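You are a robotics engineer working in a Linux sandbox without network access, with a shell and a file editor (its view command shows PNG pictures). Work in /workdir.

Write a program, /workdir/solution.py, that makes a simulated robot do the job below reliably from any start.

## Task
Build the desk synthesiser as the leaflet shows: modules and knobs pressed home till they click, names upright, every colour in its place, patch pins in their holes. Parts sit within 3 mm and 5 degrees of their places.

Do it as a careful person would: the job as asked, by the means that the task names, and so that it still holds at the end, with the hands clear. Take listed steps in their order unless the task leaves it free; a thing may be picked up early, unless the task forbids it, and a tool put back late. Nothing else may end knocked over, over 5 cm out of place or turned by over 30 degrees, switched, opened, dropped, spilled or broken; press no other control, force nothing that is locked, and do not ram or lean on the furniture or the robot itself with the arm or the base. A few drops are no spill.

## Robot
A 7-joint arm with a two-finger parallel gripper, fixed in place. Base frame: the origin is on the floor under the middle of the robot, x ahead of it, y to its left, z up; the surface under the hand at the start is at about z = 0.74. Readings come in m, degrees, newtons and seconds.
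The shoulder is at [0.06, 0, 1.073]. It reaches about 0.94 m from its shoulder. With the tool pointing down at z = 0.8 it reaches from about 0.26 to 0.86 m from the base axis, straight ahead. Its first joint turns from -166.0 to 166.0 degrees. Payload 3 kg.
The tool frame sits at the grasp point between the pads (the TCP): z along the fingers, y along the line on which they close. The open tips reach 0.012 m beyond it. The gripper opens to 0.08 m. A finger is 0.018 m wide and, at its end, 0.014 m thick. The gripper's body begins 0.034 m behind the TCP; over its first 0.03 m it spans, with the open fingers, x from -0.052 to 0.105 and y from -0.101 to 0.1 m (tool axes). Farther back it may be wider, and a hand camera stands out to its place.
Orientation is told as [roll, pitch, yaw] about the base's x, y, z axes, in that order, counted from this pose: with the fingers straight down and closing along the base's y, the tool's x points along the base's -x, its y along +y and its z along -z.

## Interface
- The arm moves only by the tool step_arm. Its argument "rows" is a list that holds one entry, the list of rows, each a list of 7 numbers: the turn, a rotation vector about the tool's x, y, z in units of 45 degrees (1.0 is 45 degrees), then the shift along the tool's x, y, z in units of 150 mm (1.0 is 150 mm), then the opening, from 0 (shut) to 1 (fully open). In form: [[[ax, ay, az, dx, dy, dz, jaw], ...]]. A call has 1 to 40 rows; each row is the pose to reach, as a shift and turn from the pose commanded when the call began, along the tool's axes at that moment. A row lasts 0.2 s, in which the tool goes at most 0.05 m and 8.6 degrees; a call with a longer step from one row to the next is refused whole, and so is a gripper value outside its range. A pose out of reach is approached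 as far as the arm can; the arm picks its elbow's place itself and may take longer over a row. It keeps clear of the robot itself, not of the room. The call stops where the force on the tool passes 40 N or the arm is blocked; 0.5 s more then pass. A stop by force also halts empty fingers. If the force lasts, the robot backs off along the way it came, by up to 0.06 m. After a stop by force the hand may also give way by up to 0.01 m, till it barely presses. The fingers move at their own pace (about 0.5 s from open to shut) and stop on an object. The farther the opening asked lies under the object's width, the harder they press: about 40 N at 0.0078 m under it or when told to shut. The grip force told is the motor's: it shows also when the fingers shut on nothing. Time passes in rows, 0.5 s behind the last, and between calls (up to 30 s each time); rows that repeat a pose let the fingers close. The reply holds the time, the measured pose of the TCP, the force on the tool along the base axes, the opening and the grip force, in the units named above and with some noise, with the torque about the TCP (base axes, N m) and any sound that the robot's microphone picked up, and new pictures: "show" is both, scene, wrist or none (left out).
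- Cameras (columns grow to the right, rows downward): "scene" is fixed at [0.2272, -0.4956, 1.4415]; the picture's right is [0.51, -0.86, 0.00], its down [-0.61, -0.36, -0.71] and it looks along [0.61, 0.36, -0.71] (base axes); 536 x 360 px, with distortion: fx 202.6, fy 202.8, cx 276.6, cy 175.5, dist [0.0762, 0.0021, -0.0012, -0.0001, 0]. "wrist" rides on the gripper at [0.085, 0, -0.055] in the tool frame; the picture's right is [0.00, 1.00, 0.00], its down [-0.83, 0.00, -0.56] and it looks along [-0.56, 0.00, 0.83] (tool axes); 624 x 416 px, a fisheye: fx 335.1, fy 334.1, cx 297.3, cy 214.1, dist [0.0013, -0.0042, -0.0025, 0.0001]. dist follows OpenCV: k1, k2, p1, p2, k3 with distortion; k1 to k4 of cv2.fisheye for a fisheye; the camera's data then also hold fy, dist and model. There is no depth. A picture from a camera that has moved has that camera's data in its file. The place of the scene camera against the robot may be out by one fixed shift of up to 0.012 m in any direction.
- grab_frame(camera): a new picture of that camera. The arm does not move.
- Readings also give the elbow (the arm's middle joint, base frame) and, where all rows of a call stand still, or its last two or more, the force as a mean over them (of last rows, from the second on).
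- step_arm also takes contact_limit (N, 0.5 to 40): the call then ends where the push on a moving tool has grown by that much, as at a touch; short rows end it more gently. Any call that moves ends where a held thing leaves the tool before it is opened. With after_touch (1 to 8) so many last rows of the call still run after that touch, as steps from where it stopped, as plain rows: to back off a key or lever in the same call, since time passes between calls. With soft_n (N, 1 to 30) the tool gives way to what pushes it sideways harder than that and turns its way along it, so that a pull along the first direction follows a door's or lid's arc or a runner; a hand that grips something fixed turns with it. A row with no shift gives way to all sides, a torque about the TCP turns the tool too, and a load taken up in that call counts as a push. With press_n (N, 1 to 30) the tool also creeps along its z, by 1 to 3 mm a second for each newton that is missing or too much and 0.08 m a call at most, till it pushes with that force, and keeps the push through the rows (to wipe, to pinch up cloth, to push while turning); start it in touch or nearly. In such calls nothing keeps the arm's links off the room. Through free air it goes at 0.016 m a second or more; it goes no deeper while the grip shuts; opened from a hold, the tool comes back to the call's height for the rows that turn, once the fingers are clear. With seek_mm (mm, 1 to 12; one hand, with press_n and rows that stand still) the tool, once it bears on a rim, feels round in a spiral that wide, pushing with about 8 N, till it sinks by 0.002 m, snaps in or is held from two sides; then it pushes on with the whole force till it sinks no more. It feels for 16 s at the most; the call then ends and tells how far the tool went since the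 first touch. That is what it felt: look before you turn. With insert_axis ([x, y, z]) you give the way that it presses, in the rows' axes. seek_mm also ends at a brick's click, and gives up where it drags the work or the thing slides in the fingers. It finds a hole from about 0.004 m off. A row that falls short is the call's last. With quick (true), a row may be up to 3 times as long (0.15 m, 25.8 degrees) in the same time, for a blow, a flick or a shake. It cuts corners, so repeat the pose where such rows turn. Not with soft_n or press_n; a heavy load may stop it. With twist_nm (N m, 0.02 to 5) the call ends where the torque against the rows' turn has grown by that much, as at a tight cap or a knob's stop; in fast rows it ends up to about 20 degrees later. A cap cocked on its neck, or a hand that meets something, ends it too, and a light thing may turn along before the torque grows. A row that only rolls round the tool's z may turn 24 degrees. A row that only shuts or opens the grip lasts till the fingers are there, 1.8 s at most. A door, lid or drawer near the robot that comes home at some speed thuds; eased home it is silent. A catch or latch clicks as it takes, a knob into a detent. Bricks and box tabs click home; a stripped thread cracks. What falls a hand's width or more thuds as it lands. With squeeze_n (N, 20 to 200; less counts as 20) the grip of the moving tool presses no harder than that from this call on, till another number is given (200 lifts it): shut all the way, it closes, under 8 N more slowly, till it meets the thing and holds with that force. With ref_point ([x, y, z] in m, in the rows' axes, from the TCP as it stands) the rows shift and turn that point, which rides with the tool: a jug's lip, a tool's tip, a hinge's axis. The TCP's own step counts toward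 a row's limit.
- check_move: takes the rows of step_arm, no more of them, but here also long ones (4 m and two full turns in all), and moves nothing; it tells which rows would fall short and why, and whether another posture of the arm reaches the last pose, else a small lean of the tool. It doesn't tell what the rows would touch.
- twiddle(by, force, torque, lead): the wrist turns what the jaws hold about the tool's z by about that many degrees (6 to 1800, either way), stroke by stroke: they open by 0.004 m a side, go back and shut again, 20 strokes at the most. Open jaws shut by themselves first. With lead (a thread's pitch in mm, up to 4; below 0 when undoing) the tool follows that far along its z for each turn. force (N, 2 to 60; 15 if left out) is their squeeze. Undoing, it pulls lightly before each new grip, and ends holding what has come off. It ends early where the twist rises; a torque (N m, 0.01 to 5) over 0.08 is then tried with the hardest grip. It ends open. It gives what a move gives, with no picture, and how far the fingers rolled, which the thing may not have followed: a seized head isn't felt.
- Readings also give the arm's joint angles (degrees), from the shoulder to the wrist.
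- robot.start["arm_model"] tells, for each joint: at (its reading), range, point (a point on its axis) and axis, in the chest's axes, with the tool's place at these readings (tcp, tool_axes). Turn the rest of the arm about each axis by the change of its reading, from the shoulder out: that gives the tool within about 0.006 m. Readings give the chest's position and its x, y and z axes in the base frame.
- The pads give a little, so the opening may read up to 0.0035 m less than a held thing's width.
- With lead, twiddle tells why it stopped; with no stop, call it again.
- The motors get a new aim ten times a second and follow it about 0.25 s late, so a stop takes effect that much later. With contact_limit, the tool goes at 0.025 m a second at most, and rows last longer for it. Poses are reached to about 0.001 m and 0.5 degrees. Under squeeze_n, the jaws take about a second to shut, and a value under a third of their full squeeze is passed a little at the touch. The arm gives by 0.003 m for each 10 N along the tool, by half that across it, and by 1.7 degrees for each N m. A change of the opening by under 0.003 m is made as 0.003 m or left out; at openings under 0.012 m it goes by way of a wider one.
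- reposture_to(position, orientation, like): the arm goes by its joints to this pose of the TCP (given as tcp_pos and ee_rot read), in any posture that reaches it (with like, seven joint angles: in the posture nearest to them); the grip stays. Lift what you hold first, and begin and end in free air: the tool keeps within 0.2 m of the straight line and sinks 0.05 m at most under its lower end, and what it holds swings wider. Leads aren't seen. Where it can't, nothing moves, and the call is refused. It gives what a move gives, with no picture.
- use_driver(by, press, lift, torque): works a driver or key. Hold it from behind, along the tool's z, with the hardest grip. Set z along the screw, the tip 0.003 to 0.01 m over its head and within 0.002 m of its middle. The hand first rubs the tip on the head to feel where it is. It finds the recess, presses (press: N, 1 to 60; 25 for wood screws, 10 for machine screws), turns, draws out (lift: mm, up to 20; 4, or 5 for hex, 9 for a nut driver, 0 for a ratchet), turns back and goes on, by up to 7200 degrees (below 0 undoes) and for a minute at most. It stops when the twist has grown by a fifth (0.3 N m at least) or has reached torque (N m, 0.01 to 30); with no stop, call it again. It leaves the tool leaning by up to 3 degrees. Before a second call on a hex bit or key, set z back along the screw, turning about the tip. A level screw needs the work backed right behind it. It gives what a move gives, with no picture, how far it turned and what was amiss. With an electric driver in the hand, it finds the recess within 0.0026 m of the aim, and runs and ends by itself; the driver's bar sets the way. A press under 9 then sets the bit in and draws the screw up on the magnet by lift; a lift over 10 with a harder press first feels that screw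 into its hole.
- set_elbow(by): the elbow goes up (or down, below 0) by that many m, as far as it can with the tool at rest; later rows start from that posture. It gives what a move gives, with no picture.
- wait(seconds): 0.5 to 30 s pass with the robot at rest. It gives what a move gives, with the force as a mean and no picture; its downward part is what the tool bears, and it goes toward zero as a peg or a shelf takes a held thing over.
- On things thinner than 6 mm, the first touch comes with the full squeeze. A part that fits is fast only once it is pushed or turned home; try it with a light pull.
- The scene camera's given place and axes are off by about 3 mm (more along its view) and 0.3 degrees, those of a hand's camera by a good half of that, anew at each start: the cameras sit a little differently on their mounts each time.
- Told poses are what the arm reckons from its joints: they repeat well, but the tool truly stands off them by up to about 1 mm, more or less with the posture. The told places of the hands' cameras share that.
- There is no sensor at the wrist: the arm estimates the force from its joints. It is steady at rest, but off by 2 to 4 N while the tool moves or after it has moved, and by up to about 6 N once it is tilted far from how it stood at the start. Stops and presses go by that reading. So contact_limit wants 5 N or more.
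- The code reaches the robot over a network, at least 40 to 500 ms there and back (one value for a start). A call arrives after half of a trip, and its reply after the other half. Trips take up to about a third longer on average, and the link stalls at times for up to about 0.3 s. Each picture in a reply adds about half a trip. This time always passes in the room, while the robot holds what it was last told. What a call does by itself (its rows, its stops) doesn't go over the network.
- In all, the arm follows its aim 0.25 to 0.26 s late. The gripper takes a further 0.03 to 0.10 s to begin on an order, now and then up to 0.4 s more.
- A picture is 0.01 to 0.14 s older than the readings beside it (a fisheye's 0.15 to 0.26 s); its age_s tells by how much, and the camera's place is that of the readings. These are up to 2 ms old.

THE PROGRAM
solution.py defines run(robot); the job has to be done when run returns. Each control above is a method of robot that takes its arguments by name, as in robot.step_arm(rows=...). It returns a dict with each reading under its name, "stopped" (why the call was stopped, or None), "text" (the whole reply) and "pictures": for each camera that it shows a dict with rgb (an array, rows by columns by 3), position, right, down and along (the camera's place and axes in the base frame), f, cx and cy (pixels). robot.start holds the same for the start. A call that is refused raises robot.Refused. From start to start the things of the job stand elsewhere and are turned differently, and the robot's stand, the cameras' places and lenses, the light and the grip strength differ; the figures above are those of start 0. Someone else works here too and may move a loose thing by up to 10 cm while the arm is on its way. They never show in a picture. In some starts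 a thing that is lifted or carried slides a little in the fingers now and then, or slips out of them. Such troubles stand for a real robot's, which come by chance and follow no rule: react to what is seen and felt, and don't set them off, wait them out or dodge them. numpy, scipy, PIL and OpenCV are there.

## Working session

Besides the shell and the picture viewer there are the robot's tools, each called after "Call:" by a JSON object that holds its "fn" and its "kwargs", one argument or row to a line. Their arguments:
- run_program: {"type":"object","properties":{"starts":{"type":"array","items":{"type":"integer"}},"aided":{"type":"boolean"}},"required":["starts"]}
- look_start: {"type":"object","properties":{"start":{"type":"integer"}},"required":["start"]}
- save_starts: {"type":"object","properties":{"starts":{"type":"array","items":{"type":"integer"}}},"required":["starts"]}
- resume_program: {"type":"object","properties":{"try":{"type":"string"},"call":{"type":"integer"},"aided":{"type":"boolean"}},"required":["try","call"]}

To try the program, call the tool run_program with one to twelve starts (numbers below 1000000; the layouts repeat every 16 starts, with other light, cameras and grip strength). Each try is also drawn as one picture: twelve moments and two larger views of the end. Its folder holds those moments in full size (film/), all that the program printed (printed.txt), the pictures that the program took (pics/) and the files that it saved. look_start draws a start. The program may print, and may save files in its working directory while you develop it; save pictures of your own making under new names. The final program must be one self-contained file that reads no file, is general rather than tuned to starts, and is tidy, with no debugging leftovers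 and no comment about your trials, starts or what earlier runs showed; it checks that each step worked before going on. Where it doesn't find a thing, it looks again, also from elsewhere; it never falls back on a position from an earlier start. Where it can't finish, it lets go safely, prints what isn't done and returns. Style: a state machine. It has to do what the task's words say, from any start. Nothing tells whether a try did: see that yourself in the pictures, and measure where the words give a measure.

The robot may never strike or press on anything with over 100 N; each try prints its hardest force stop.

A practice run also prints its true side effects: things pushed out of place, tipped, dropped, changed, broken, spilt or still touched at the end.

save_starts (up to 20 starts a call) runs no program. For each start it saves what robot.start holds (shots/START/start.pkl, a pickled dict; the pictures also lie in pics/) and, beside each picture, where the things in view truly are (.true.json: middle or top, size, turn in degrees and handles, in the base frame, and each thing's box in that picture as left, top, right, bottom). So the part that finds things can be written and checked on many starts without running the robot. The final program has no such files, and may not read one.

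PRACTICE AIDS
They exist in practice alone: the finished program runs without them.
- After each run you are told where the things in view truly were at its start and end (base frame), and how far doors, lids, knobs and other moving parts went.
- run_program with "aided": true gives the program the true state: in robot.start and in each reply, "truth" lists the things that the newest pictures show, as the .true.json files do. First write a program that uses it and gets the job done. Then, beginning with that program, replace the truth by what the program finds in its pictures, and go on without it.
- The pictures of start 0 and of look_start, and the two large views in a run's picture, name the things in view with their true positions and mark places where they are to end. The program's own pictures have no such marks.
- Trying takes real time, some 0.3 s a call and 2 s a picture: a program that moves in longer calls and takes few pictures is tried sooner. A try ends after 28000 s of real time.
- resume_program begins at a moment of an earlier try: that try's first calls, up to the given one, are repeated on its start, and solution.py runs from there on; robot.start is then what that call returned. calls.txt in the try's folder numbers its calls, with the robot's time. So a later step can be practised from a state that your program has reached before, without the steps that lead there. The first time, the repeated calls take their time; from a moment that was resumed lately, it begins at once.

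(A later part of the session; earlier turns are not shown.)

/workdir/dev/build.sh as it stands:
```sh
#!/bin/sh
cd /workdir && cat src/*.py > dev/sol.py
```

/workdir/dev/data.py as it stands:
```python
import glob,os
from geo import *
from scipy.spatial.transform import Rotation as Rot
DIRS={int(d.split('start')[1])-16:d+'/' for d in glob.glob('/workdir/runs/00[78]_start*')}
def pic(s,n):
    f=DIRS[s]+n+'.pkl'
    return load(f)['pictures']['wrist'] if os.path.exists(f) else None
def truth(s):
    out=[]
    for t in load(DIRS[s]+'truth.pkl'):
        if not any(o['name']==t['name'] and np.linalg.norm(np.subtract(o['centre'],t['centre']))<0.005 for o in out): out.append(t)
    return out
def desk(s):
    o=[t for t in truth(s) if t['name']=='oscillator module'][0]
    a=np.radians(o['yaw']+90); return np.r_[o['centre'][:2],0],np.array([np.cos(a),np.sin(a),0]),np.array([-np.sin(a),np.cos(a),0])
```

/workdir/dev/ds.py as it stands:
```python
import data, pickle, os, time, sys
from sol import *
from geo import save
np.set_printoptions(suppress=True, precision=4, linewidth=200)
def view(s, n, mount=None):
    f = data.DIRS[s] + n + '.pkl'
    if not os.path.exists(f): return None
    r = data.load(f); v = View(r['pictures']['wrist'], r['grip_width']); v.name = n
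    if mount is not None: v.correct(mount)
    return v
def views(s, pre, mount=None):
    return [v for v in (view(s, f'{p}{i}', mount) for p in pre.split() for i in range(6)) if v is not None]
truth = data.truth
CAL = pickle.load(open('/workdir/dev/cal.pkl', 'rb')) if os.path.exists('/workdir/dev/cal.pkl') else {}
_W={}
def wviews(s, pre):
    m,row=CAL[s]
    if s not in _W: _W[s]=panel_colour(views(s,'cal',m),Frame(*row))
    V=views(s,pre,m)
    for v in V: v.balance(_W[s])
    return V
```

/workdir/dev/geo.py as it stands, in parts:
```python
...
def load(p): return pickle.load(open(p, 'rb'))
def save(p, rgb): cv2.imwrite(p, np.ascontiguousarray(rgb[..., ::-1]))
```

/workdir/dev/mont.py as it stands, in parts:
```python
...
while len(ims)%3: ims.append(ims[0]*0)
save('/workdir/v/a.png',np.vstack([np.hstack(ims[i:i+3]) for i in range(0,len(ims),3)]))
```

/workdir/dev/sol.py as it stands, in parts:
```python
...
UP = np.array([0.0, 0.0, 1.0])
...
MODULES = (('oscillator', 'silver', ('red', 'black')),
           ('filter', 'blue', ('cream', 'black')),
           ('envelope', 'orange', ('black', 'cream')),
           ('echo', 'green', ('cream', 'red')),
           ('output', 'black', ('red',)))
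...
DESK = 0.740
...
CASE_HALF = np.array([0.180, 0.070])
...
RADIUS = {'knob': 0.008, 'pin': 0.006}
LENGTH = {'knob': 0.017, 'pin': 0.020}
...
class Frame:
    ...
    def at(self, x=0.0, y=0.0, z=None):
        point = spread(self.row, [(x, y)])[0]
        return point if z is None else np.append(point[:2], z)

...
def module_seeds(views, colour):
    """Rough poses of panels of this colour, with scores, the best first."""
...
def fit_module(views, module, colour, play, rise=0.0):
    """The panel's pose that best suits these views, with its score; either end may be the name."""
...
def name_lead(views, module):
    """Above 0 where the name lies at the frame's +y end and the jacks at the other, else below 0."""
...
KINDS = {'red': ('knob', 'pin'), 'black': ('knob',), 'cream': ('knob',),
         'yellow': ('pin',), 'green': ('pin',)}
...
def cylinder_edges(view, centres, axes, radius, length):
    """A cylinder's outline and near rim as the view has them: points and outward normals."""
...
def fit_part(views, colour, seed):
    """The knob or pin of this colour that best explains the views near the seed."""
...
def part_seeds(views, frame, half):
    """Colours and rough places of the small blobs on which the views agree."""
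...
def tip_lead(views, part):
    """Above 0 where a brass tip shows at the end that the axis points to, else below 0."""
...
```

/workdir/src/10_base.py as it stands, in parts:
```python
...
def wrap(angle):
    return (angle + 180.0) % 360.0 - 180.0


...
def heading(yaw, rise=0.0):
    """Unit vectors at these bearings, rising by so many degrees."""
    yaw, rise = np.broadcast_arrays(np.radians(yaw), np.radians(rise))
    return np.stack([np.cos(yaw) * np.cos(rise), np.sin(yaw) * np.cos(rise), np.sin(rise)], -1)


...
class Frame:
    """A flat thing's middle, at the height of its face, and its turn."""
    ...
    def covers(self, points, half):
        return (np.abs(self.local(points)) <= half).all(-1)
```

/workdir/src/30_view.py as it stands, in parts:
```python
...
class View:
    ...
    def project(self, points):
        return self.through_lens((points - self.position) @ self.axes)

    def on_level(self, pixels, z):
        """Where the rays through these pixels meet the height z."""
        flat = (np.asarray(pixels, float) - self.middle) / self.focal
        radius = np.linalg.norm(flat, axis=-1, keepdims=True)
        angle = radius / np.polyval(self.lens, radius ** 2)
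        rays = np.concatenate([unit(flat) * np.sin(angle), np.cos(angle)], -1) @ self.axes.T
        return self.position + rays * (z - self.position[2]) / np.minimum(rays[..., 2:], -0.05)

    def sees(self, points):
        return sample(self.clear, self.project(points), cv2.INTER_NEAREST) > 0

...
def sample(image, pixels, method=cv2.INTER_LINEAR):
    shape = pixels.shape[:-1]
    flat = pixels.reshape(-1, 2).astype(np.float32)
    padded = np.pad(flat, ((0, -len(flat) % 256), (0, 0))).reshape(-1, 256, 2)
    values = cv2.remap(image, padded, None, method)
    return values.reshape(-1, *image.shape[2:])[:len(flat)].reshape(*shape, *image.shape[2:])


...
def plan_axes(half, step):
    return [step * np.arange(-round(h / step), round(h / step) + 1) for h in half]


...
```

```bash
cd /workdir/dev && cat > t_mod.py <<'EOF'
from ds import *
for s in range(16):
    m,row=CAL[s]; case=Frame(*row); t0=time.time(); O=wviews(s,'over'); M=wviews(s,'mod'); line=[]
    for name,col,_ in MODULES:
        t=[t for t in truth(s) if name in t['name']][0]; c=np.array(t['centre'])+0.005*UP
        S=[(a,f) for a,f in module_seeds(O,col) if not case.covers(f.at(),CASE_HALF)][:5]
        F=sorted([fit_module(O,f,col,0.004) for a,f in S],key=lambda x:-x[0])
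        ok=[np.linalg.norm(f.at()-c)<0.015 for q,f in F]
        wrong=max([q for (q,f),o in zip(F,ok) if not o],default=0)
        if not F or not ok[0]: line.append(f'{col} MISS {[(round(q,2),o) for (q,f),o in zip(F,ok)]}'); continue
        q,f=fit_module(M,F[0][1],col,0.002,0.004); l=name_lead(M,f)
        if l<0: f.yaw+=180
        e=(f.at()-c)*1000
        line.append(f'{F[0][0]:.2f}/{wrong:.2f} {q:.2f} e{np.hypot(e[0],e[1]):.1f} z{e[2]:.1f} a{wrap(f.yaw-t["yaw"]):.1f} n{abs(l):.1f}')
    print(s,' | '.join(line),round(time.time()-t0))
EOF
python t_mod.py
```

```text
0 0.76/0.46 0.79 e0.8 z0.4 a0.5 n1.2 | 0.70/0.23 0.85 e1.5 z0.3 a0.6 n2.2 | 0.62/0.21 0.81 e1.6 z0.5 a0.4 n1.5 | 0.69/0.41 0.78 e1.3 z-0.3 a0.7 n1.6 | 0.67/0.64 0.78 e0.9 z-0.2 a0.6 n2.6 5
1 0.66/0.63 0.78 e2.1 z-0.5 a0.5 n1.1 | 0.64/0.22 0.84 e1.1 z-1.0 a-0.2 n2.5 | 0.55/0.32 0.79 e2.5 z0.3 a0.0 n1.3 | 0.65/0.51 0.81 e0.5 z-2.1 a0.7 n2.2 | 0.54/0.52 0.79 e1.2 z-1.4 a0.5 n2.5 5
2 0.64/0.45 0.72 e0.7 z-0.5 a0.4 n0.9 | 0.66/0.00 0.84 e1.5 z-0.4 a0.5 n2.1 | 0.64/0.33 0.78 e1.1 z0.3 a0.4 n1.2 | 0.70/0.36 0.80 e1.3 z-1.2 a0.6 n1.9 | black MISS [(0.66, np.False_), (0.64, np.True_), (0.3, np.False_), (0.26, np.False_), (0.23, np.False_)] 4
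3 0.72/0.47 0.78 e1.2 z1.4 a-0.1 n0.9 | 0.70/0.22 0.84 e1.0 z0.0 a-0.1 n2.3 | 0.56/0.21 0.79 e0.6 z-0.4 a-0.2 n1.3 | 0.69/0.41 0.79 e1.0 z-0.2 a0.6 n1.7 | black MISS [(0.62, np.False_), (0.61, np.True_), (0.61, np.True_), (0.2, np.False_), (0.19, np.False_)] 5
4 0.71/0.66 0.78 e0.6 z-0.0 a-0.1 n0.7 | 0.64/0.37 0.84 e0.3 z-0.8 a-0.2 n2.1 | 0.63/0.17 0.79 e0.6 z0.2 a-0.2 n1.4 | 0.68/0.41 0.78 e0.5 z-1.3 a0.0 n1.7 | 0.62/0.55 0.78 e0.7 z-1.1 a0.1 n2.7 5
5 0.73/0.58 0.79 e2.1 z0.4 a0.3 n1.2 | 0.77/0.22 0.85 e1.7 z-0.5 a0.3 n2.2 | 0.57/0.22 0.80 e2.1 z1.0 a0.3 n1.3 | 0.74/0.38 0.81 e1.6 z-0.7 a-0.3 n2.1 | 0.73/0.63 0.80 e1.6 z-2.3 a0.2 n2.7 5
6 0.71/0.40 0.77 e0.8 z-0.6 a-0.1 n1.1 | 0.68/0.47 0.84 e0.7 z-0.4 a-0.3 n2.4 | 0.56/0.22 0.79 e1.0 z-0.0 a-0.2 n1.5 | 0.63/0.36 0.76 e0.9 z-0.5 a0.6 n1.6 | black MISS [(0.64, np.False_), (0.64, np.True_), (0.63, np.True_), (0.23, np.False_), (0.18, np.False_)] 4
7 0.64/0.54 0.77 e1.7 z2.9 a-0.5 n1.2 | 0.66/0.00 0.84 e0.7 z-0.3 a-0.5 n2.1 | 0.60/0.37 0.77 e2.4 z2.6 a-0.8 n1.4 | 0.58/0.42 0.78 e1.9 z0.2 a-0.5 n1.3 | black MISS [(0.55, np.False_), (0.54, np.True_), (0.54, np.True_), (0.17, np.False_), (0.16, np.False_)] 5
8 0.75/0.50 0.79 e2.2 z-1.2 a0.1 n1.2 | 0.71/0.00 0.85 e1.8 z-1.0 a0.2 n2.2 | 0.64/0.25 0.80 e2.7 z0.2 a0.1 n0.9 | 0.73/0.41 0.80 e1.6 z-1.2 a0.1 n1.9 | black MISS [(0.68, np.False_), (0.64, np.True_), (0.64, np.True_), (0.22, np.False_), (0.19, np.False_)] 5
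9 0.71/0.54 0.78 e1.5 z2.1 a0.1 n0.9 | 0.53/0.00 0.83 e1.1 z-0.3 a0.5 n1.4 | 0.67/0.00 0.79 e1.7 z-0.0 a-0.2 n1.2 | 0.71/0.34 0.79 e1.9 z-0.6 a-0.0 n1.7 | 0.66/0.50 0.80 e1.9 z-2.0 a0.1 n2.1 4
10 0.70/0.42 0.75 e2.2 z-0.4 a0.4 n0.9 | 0.70/0.31 0.84 e1.9 z-0.4 a0.1 n1.8 | 0.61/0.26 0.77 e3.6 z1.9 a0.0 n1.1 | 0.76/0.36 0.81 e2.0 z-0.7 a-0.2 n1.9 | black MISS [(0.68, np.False_), (0.57, np.True_), (0.57, np.True_), (0.23, np.False_), (0.21, np.False_)] 4
11 0.69/0.65 0.77 e2.4 z1.9 a-0.4 n1.1 | 0.76/0.40 0.84 e1.2 z0.7 a-0.5 n1.9 | 0.63/0.19 0.75 e0.8 z-1.3 a-0.7 n0.9 | 0.75/0.27 0.80 e2.3 z-0.7 a0.1 n1.7 | 0.63/0.61 0.77 e2.6 z-0.8 a-0.1 n2.3 4
12 0.68/0.63 0.76 e2.2 z0.2 a0.5 n0.7 | 0.65/0.32 0.84 e1.3 z-0.6 a0.4 n2.1 | 0.60/0.26 0.78 e2.4 z-0.9 a0.3 n1.2 | 0.76/0.43 0.80 e1.9 z-1.0 a0.5 n1.5 | 0.61/0.56 0.78 e1.9 z-1.5 a0.7 n2.1 4
13 0.73/0.56 0.80 e1.4 z0.7 a0.1 n1.5 | 0.73/0.40 0.85 e0.7 z-0.1 a0.0 n2.2 | 0.63/0.17 0.80 e1.1 z-0.4 a0.0 n1.7 | 0.70/0.31 0.82 e1.0 z-1.0 a0.2 n1.9 | 0.68/0.65 0.79 e0.8 z-0.7 a0.2 n2.7 4
14 0.75/0.63 0.78 e0.7 z2.1 a-0.5 n1.3 | 0.73/0.39 0.85 e2.2 z0.2 a-0.4 n2.3 | 0.68/0.23 0.81 e1.9 z-0.0 a-0.5 n1.4 | 0.71/0.46 0.82 e2.2 z-0.9 a-0.3 n2.0 | 0.69/0.65 0.78 e1.4 z1.0 a-0.0 n2.3 4
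15 0.74/0.52 0.78 e1.2 z-0.3 a0.1 n1.0 | 0.73/0.00 0.84 e1.2 z-0.4 a-0.1 n1.9 | 0.68/0.28 0.79 e1.2 z0.3 a-0.1 n1.2 | 0.72/0.59 0.80 e1.0 z-1.2 a0.1 n1.9 | black MISS [(0.65, np.False_), (0.65, np.False_), (0.64, np.True_), (0.64, np.True_), (0.64, np.True_)] 4
```

```bash
cd /workdir/dev && cat >> ds.py <<'EOF'
TRAY = pickle.load(open('/workdir/dev/tray2.pkl', 'rb'))
def draw_part(v, im, p, k=1, o=(0, 0), col=(255, 0, 255)):
    pts, _ = cylinder_edges(v, p.centre[None], p.axis[None], RADIUS[p.kind], LENGTH[p.kind])
    for u in (v.project(pts[0]) - o + .5) * k - .5: cv2.circle(im, tuple(np.round(u).astype(int).tolist()), 1, col, -1)
    if p.kind == 'pin':
        u = (v.project(p.centre + p.axis * 0.023) - o + .5) * k - .5; cv2.circle(im, tuple(np.round(u).astype(int).tolist()), 2, (0, 255, 255), -1)
def chip(v, p, txt='', half=24, k=2, draw=True):
    u = np.round(v.project(p.centre)).astype(int); o = u - half
    im = np.pad(v.rgb, ((half, half), (half, half), (0, 0)))[u[1]:u[1] + 2 * half, u[0]:u[0] + 2 * half]
    if im.shape[:2] != (2 * half, 2 * half): im = np.zeros((2 * half, 2 * half, 3))
    im = cv2.resize(im.astype(np.uint8), None, fx=k, fy=k, interpolation=cv2.INTER_CUBIC)
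    if draw: draw_part(v, im, p, k, o)
    cv2.putText(im, txt, (1, 10), 0, .36, (0, 0, 255)); return im
def sheet(ims, n=15, f='/workdir/v/a.png'):
    ims = list(ims)
    while len(ims) % n: ims.append(ims[0] * 0)
    save(f, np.vstack([np.hstack(ims[i:i + n]) for i in range(0, len(ims), n)]))
EOF
cat > t_parts.py <<'EOF'
from ds import *
from multiprocessing import Pool
cv2.setNumThreads(1)
def one(s):
    t0=time.time(); V=wviews(s,'sur'); tray=Frame(*TRAY[s]); P=[]
    S=part_seeds(V,tray,(0.26,0.26))
    for col,seed in S:
        W=[v for v in V if v.sees(seed+0.015*heading(np.arange(0,360,60))).all()]
        W=sorted(W,key=lambda v:np.linalg.norm(v.position-seed))[:2]
        if len(W)<2: continue
        p=fit_part(W,col,seed); p.W=[v.name for v in W]; p.tip=0
        if p.kind=='pin':
            p.tip=tip_lead(W,p)
            if p.tip<0: p.axis=-p.axis
        P.append(p)
    return P,time.time()-t0
if __name__=='__main__':
    R=Pool(2).map(one,range(16)); pickle.dump(R,open('parts.pkl','wb'))
    for s,(P,t) in enumerate(R):
        print(s,round(t),' | '.join(col[:3]+' '+' '.join(f"{p.kind[0]}{'S' if p.standing else 'L'}{int(p.quality*100)}" for p in sorted(P,key=lambda p:-p.quality)  if p.colour==col and p.quality>.3) for col in KINDS), len(P))
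EOF
OMP_NUM_THREADS=1 python t_parts.py
```

```text
0 3 red kS80 pL79 pL78 kS75 kS72 pL48 pL47 pL47 pL47 pS47 kL44 kL44 pL43 pL42 kL36 kL36 pL34 | bla kS64 kS59 kL38 kL36 kL36 | cre kS67 kS56 kS50 kL31 | yel pL70 pL44 pL37 pL34 pL33 pL30 | gre pL73 pL70 pL51 38
1 4 red pL79 kS78 pL78 kS77 kS70 pL50 pL48 pS43 | bla kS65 kS63 kS63 kS62 kL48 kL42 kL41 kL41 kL40 kL40 kL40 kL39 kL39 kL36 kL33 kL33 | cre kS61 kS57 kS52 kL49 kL49 kL45 kL45 kL45 kL45 kL41 kL40 kL38 kL37 kL36 kL36 kL35 kL34 kL34 kL34 kL33 kL33 kL33 kL32 kL32 kL31 kL31 kL31 kL30 kS30 | yel pL74 pL73 pS37 pS36 | gre pL73 pL55 pL49 71
2 3 red kS80 pL78 kS75 pL73 kS72 pS57 kL54 pL53 pL53 pL50 kL49 pL47 kL46 pL45 pL45 pL37 | bla kS63 kS61 kS58 | cre kS56 kL34 | yel pL67 pL64 pS41 pL40 pS36 pL32 | gre pL73 pL67 pL44 38
3 5 red kS79 kS77 pL76 kS72 pL56 kL51 pL49 pL48 pL47 kL46 pL45 pS45 kL44 pL42 | bla kS69 kS62 kS57 kL49 kL47 kL43 kL42 kS41 kL41 kL39 kL39 kL38 kL37 kL37 kL37 kL37 kL36 kL36 kL36 kL36 kL35 kS33 kL33 kL32 | cre kS55 kS55 kS44 kS44 kL43 kL39 kL35 kL34 kL34 kL31 kS30 | yel pL72 pL66 pL32 pL31 | gre pS74 pL73 pL54 pL53 pL52 pL50 pL50 pL47 pL46 pL46 pL45 pL44 pL44 pL43 pL43 pL42 pL41 pL40 pL37 pL37 pS37 pS36 pL35 pL35 pL34 pL34 pL33 90
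4 4 red kS79 pL78 kS76 kS72 pL55 pL54 pL46 pL43 | bla kS68 kS61 kS51 kL45 kL43 kL42 kL41 kS39 kL38 kL37 kL34 kL34 kL33 kL32 | cre kS51 kL51 kL46 kS46 kS45 kL45 kL44 kL44 kL39 kL38 kL37 kL37 kL36 kL35 kL35 kL34 kL33 kL33 kL33 kL33 kL32 kL31 kL31 kL30 kL30 kL30 | yel pL71 pL69 pS40 pL30 | gre pS70 pL64 pL50 pL49 pL46 pL42 pL36 70
5 3 red pL80 pL73 kS72 kL69 kL47 kL44 | bla kS64 kS61 kS61 | cre kS61 kS61 kS61 kS50 kS36 kL34 kL33 kL32 | yel pL73 pL71 pL33 pL32 pL31 pL31 | gre pL76 pL64 pL54 43
6 4 red kS80 pL77 kS77 pL75 kS70 kL53 pL50 pL46 pL45 pS30 | bla kS67 kS56 kL44 kS42 kS41 kL38 kS33 kL33 kL30 | cre kS58 kS47 kL46 kL43 kL43 kL37 kL36 kL35 kL34 kL33 kL33 kL33 kL30 kL30 kL30 | yel pL65 pL63 pS37 pL32 pL30 pL30 | gre pL76 pL71 pL47 pL47 pL44 pL44 pL30 57
7 3 red kS78 kS77 pL73 pL57 pL55 pL50 pL47 pL44 pL43 kS36 | bla kS59 kS55 kS54 | cre kS68 kL66 kL46 kS43 kL35 kS35 kL33 kL33 kL31 kL30 | yel pL72 pL55 pS31 pL30 | gre pS75 pL74 pL57 41
8 3 red kS78 kS76 pL75 kS75 pL75 pL48 pL42 | bla kS72 kS69 kS60 kL41 kL40 kL35 | cre kS68 kS59 kS59 kS40 kS33 kL32 kL32 | yel pL75 pL74 pL34 pS32 | gre pS75 pL75 pL53 35
9 4 red kS79 kS78 kS77 pL77 pS77 pL53 pL47 pL46 | bla kS65 kS57 kL52 kL43 kL41 kL41 kL40 kL38 kL38 kL34 kL34 kL34 kL32 kL31 | cre kS58 kS58 kS46 kL44 kL41 kL40 kL39 kL38 kL36 kL36 kL36 kL34 kL34 kL34 kL34 kL34 kL34 kL33 kL31 kL31 kL31 | yel pL71 pL61 pL31 | gre pL70 pL56 pL52 pL52 pL52 pL51 pL51 pL47 pL47 pL47 pL46 71
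10 4 red kS79 pL77 kS74 pL72 kS72 pL53 pL52 pL51 pL50 pL50 pS47 pS47 kL44 | bla kS63 kS50 kL45 kL45 kL44 kL41 kL39 kL38 kL37 kS36 kL35 kL35 | cre kS52 kS48 kL46 kL46 kL45 kS42 kS42 kS40 kL39 kL36 kL36 kL35 kL34 kL34 kL33 kL33 kL33 kL32 kL32 kS31 kL31 kL30 | yel pL72 pL68 pS42 pS35 pL31 pL31 | gre pS74 pL74 pL56 pL51 pL49 pL47 pL41 72
11 2 red kS78 pL78 kS76 pL75 | bla kS63 kS60 kL36 kL36 kL35 kL35 kL34 kL34 kL33 kL33 kS32 kL32 | cre kS67 kL41 kL40 kL37 kL34 kL33 kL33 kL32 kL32 kL31 | yel pL72 pL65 pS37 pL33 | gre pL72 pL72 pL47 pL46 43
12 4 red kS78 pL77 kS77 pS71 kS70 pL53 kL47 pL47 | bla kS65 kS55 kS55 kL43 kL39 kL39 kL38 kL38 kL38 kL37 kL36 kL36 kL35 kL33 | cre kS61 kL51 kS48 kL44 kL44 kL43 kL43 kL36 kL36 kL36 kL34 kL34 kL33 kL33 kL32 kL32 kL32 kL31 | yel pS74 pL72 pS41 pL36 pL36 | gre pL72 pL65 pS56 pL48 pL48 pL46 pL45 68
13 5 red kS79 kS78 pL76 kS73 pL71 pL51 pL49 pL46 kL45 pL43 | bla kS63 kS59 kS58 kL45 kL44 kL44 kL41 kL38 kL38 kL38 kL37 kL36 kL35 kL34 kL33 kL33 kL32 kL30 kL30 kL30 | cre kS63 kL55 kS53 kL49 kL49 kL44 kL43 kL40 kL38 kL38 kL36 kL35 kL34 kL34 kL33 kL33 kL33 kL33 kL33 kL32 kL31 kL31 kS31 kL31 kL31 | yel pS76 pL73 pL37 pL33 pL33 pS32 | gre pL71 pL68 pS58 pL51 pL49 pL47 pL45 pL37 92
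14 2 red kS79 kS79 pL75 pL73 pL40 | bla kL38 kL38 kL35 kL35 kS35 | cre kS43 kL42 kS37 kL36 kL35 kL33 kL31 kL31 kL30 | yel pL71 pL67 pL37 pL34 pL31 | gre pL74 pL72 pL47 pL46 32
15 4 red kS79 kS76 pL76 pL73 kS70 kL50 pL34 | bla kS64 kS57 kS46 kL44 kL41 kL39 kL37 kL37 kL37 kL36 kL36 kL35 kL35 kL34 kL34 kL34 kL32 kS30 kL30 | cre kS53 kS47 kL45 kL44 kL37 kL36 kL35 kL34 kL34 kL33 kL33 kL33 kL32 kS32 kL32 kS31 kS31 kL31 kL31 kL31 kL31 kS30 | yel pL74 pL71 pL43 pS39 pS30 | gre pL73 pS70 pL52 pL49 pL31 70
```

```bash
cd /workdir && cat > src/40_room.py <<'EOF'


# ---------------------------------------------------------------------------------- the room

AREA = Frame(0.45, 0.10, DESK, 0.0)
AREA_HALF = np.array([0.70, 0.95])


def sweep_levels(views, step):
    """Stereo on level planes: for each cell of the area, the height at which the views agree."""
    levels = np.concatenate([DESK + np.arange(-0.06, 0.14, 0.005), DESK + np.arange(0.14, 0.32, 0.01)])
    x, y = plan_axes(AREA_HALF, step)
    shape = (len(levels), len(y), len(x))
    total, squares, count = (np.zeros(shape, np.float32) for _ in range(3))
    for view in views:
        height = view.position[2] - DESK
        grey = cv2.GaussianBlur(view.log.mean(2), (0, 0), 0.35 * step * view.focal[0] / height)
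        aim = (view.on_level(view.middle - (0, 30), DESK) + view.position)[:2] / 2 - AREA.row[:2]
        columns, rows = (np.flatnonzero(np.abs(axis - at) < 1.1 * height) for axis, at in zip((x, y), aim))
        if min(len(columns), len(rows)) < 9:
            continue
        window = np.s_[rows[0]:rows[-1] + 1, columns[0]:columns[-1] + 1]
        ground = np.dstack([*np.meshgrid(AREA.x + x[columns], AREA.y + y[rows]), np.zeros((len(rows), len(columns)))])
        for k in np.flatnonzero(levels < DESK + 0.65 * height):
            pixels = view.project(ground + levels[k] * UP)
            plan = sample(grey, pixels)
            plan -= cv2.blur(plan, (7, 7))
            seen = cv2.erode(sample(view.clear, pixels, cv2.INTER_NEAREST), np.ones((7, 7)))
            plan *= seen / np.sqrt(cv2.blur(plan * plan, (7, 7)) + 1e-5)
            total[k][window] += plan
            squares[k][window] += plan * plan
            count[k][window] += seen
    agreement = (total ** 2 - squares) / (count * (count - 1) + 2)
    agreement = np.array([cv2.blur(layer, (7, 7)) for layer in agreement])
    return levels[agreement.argmax(0)], agreement.max(0)
EOF
dev/build.sh && cd dev && cat > t_room.py <<'EOF'
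from ds import *
ims=[]
for s in map(int,sys.argv[1:]):
    t0=time.time(); z,q=sweep_levels(views(s,'over cal sur mod',CAL[s][0]),0.004); print(time.time()-t0)
    col=cv2.applyColorMap(np.clip((z-0.68)/0.3*255,0,255).astype(np.uint8),cv2.COLORMAP_JET)[...,::-1]*np.clip((q-.2)/.2,0,1)[...,None]
    ims.append(np.transpose(col,(1,0,2))[::-1,::-1].astype(np.uint8))
sheet(ims,3)
EOF
python t_room.py 0 3 7 9 11 15
```

```text
1.9923052787780762
1.7205955982208252
1.8243286609649658
1.7010369300842285
1.62544846534729
1.7167534828186035
```

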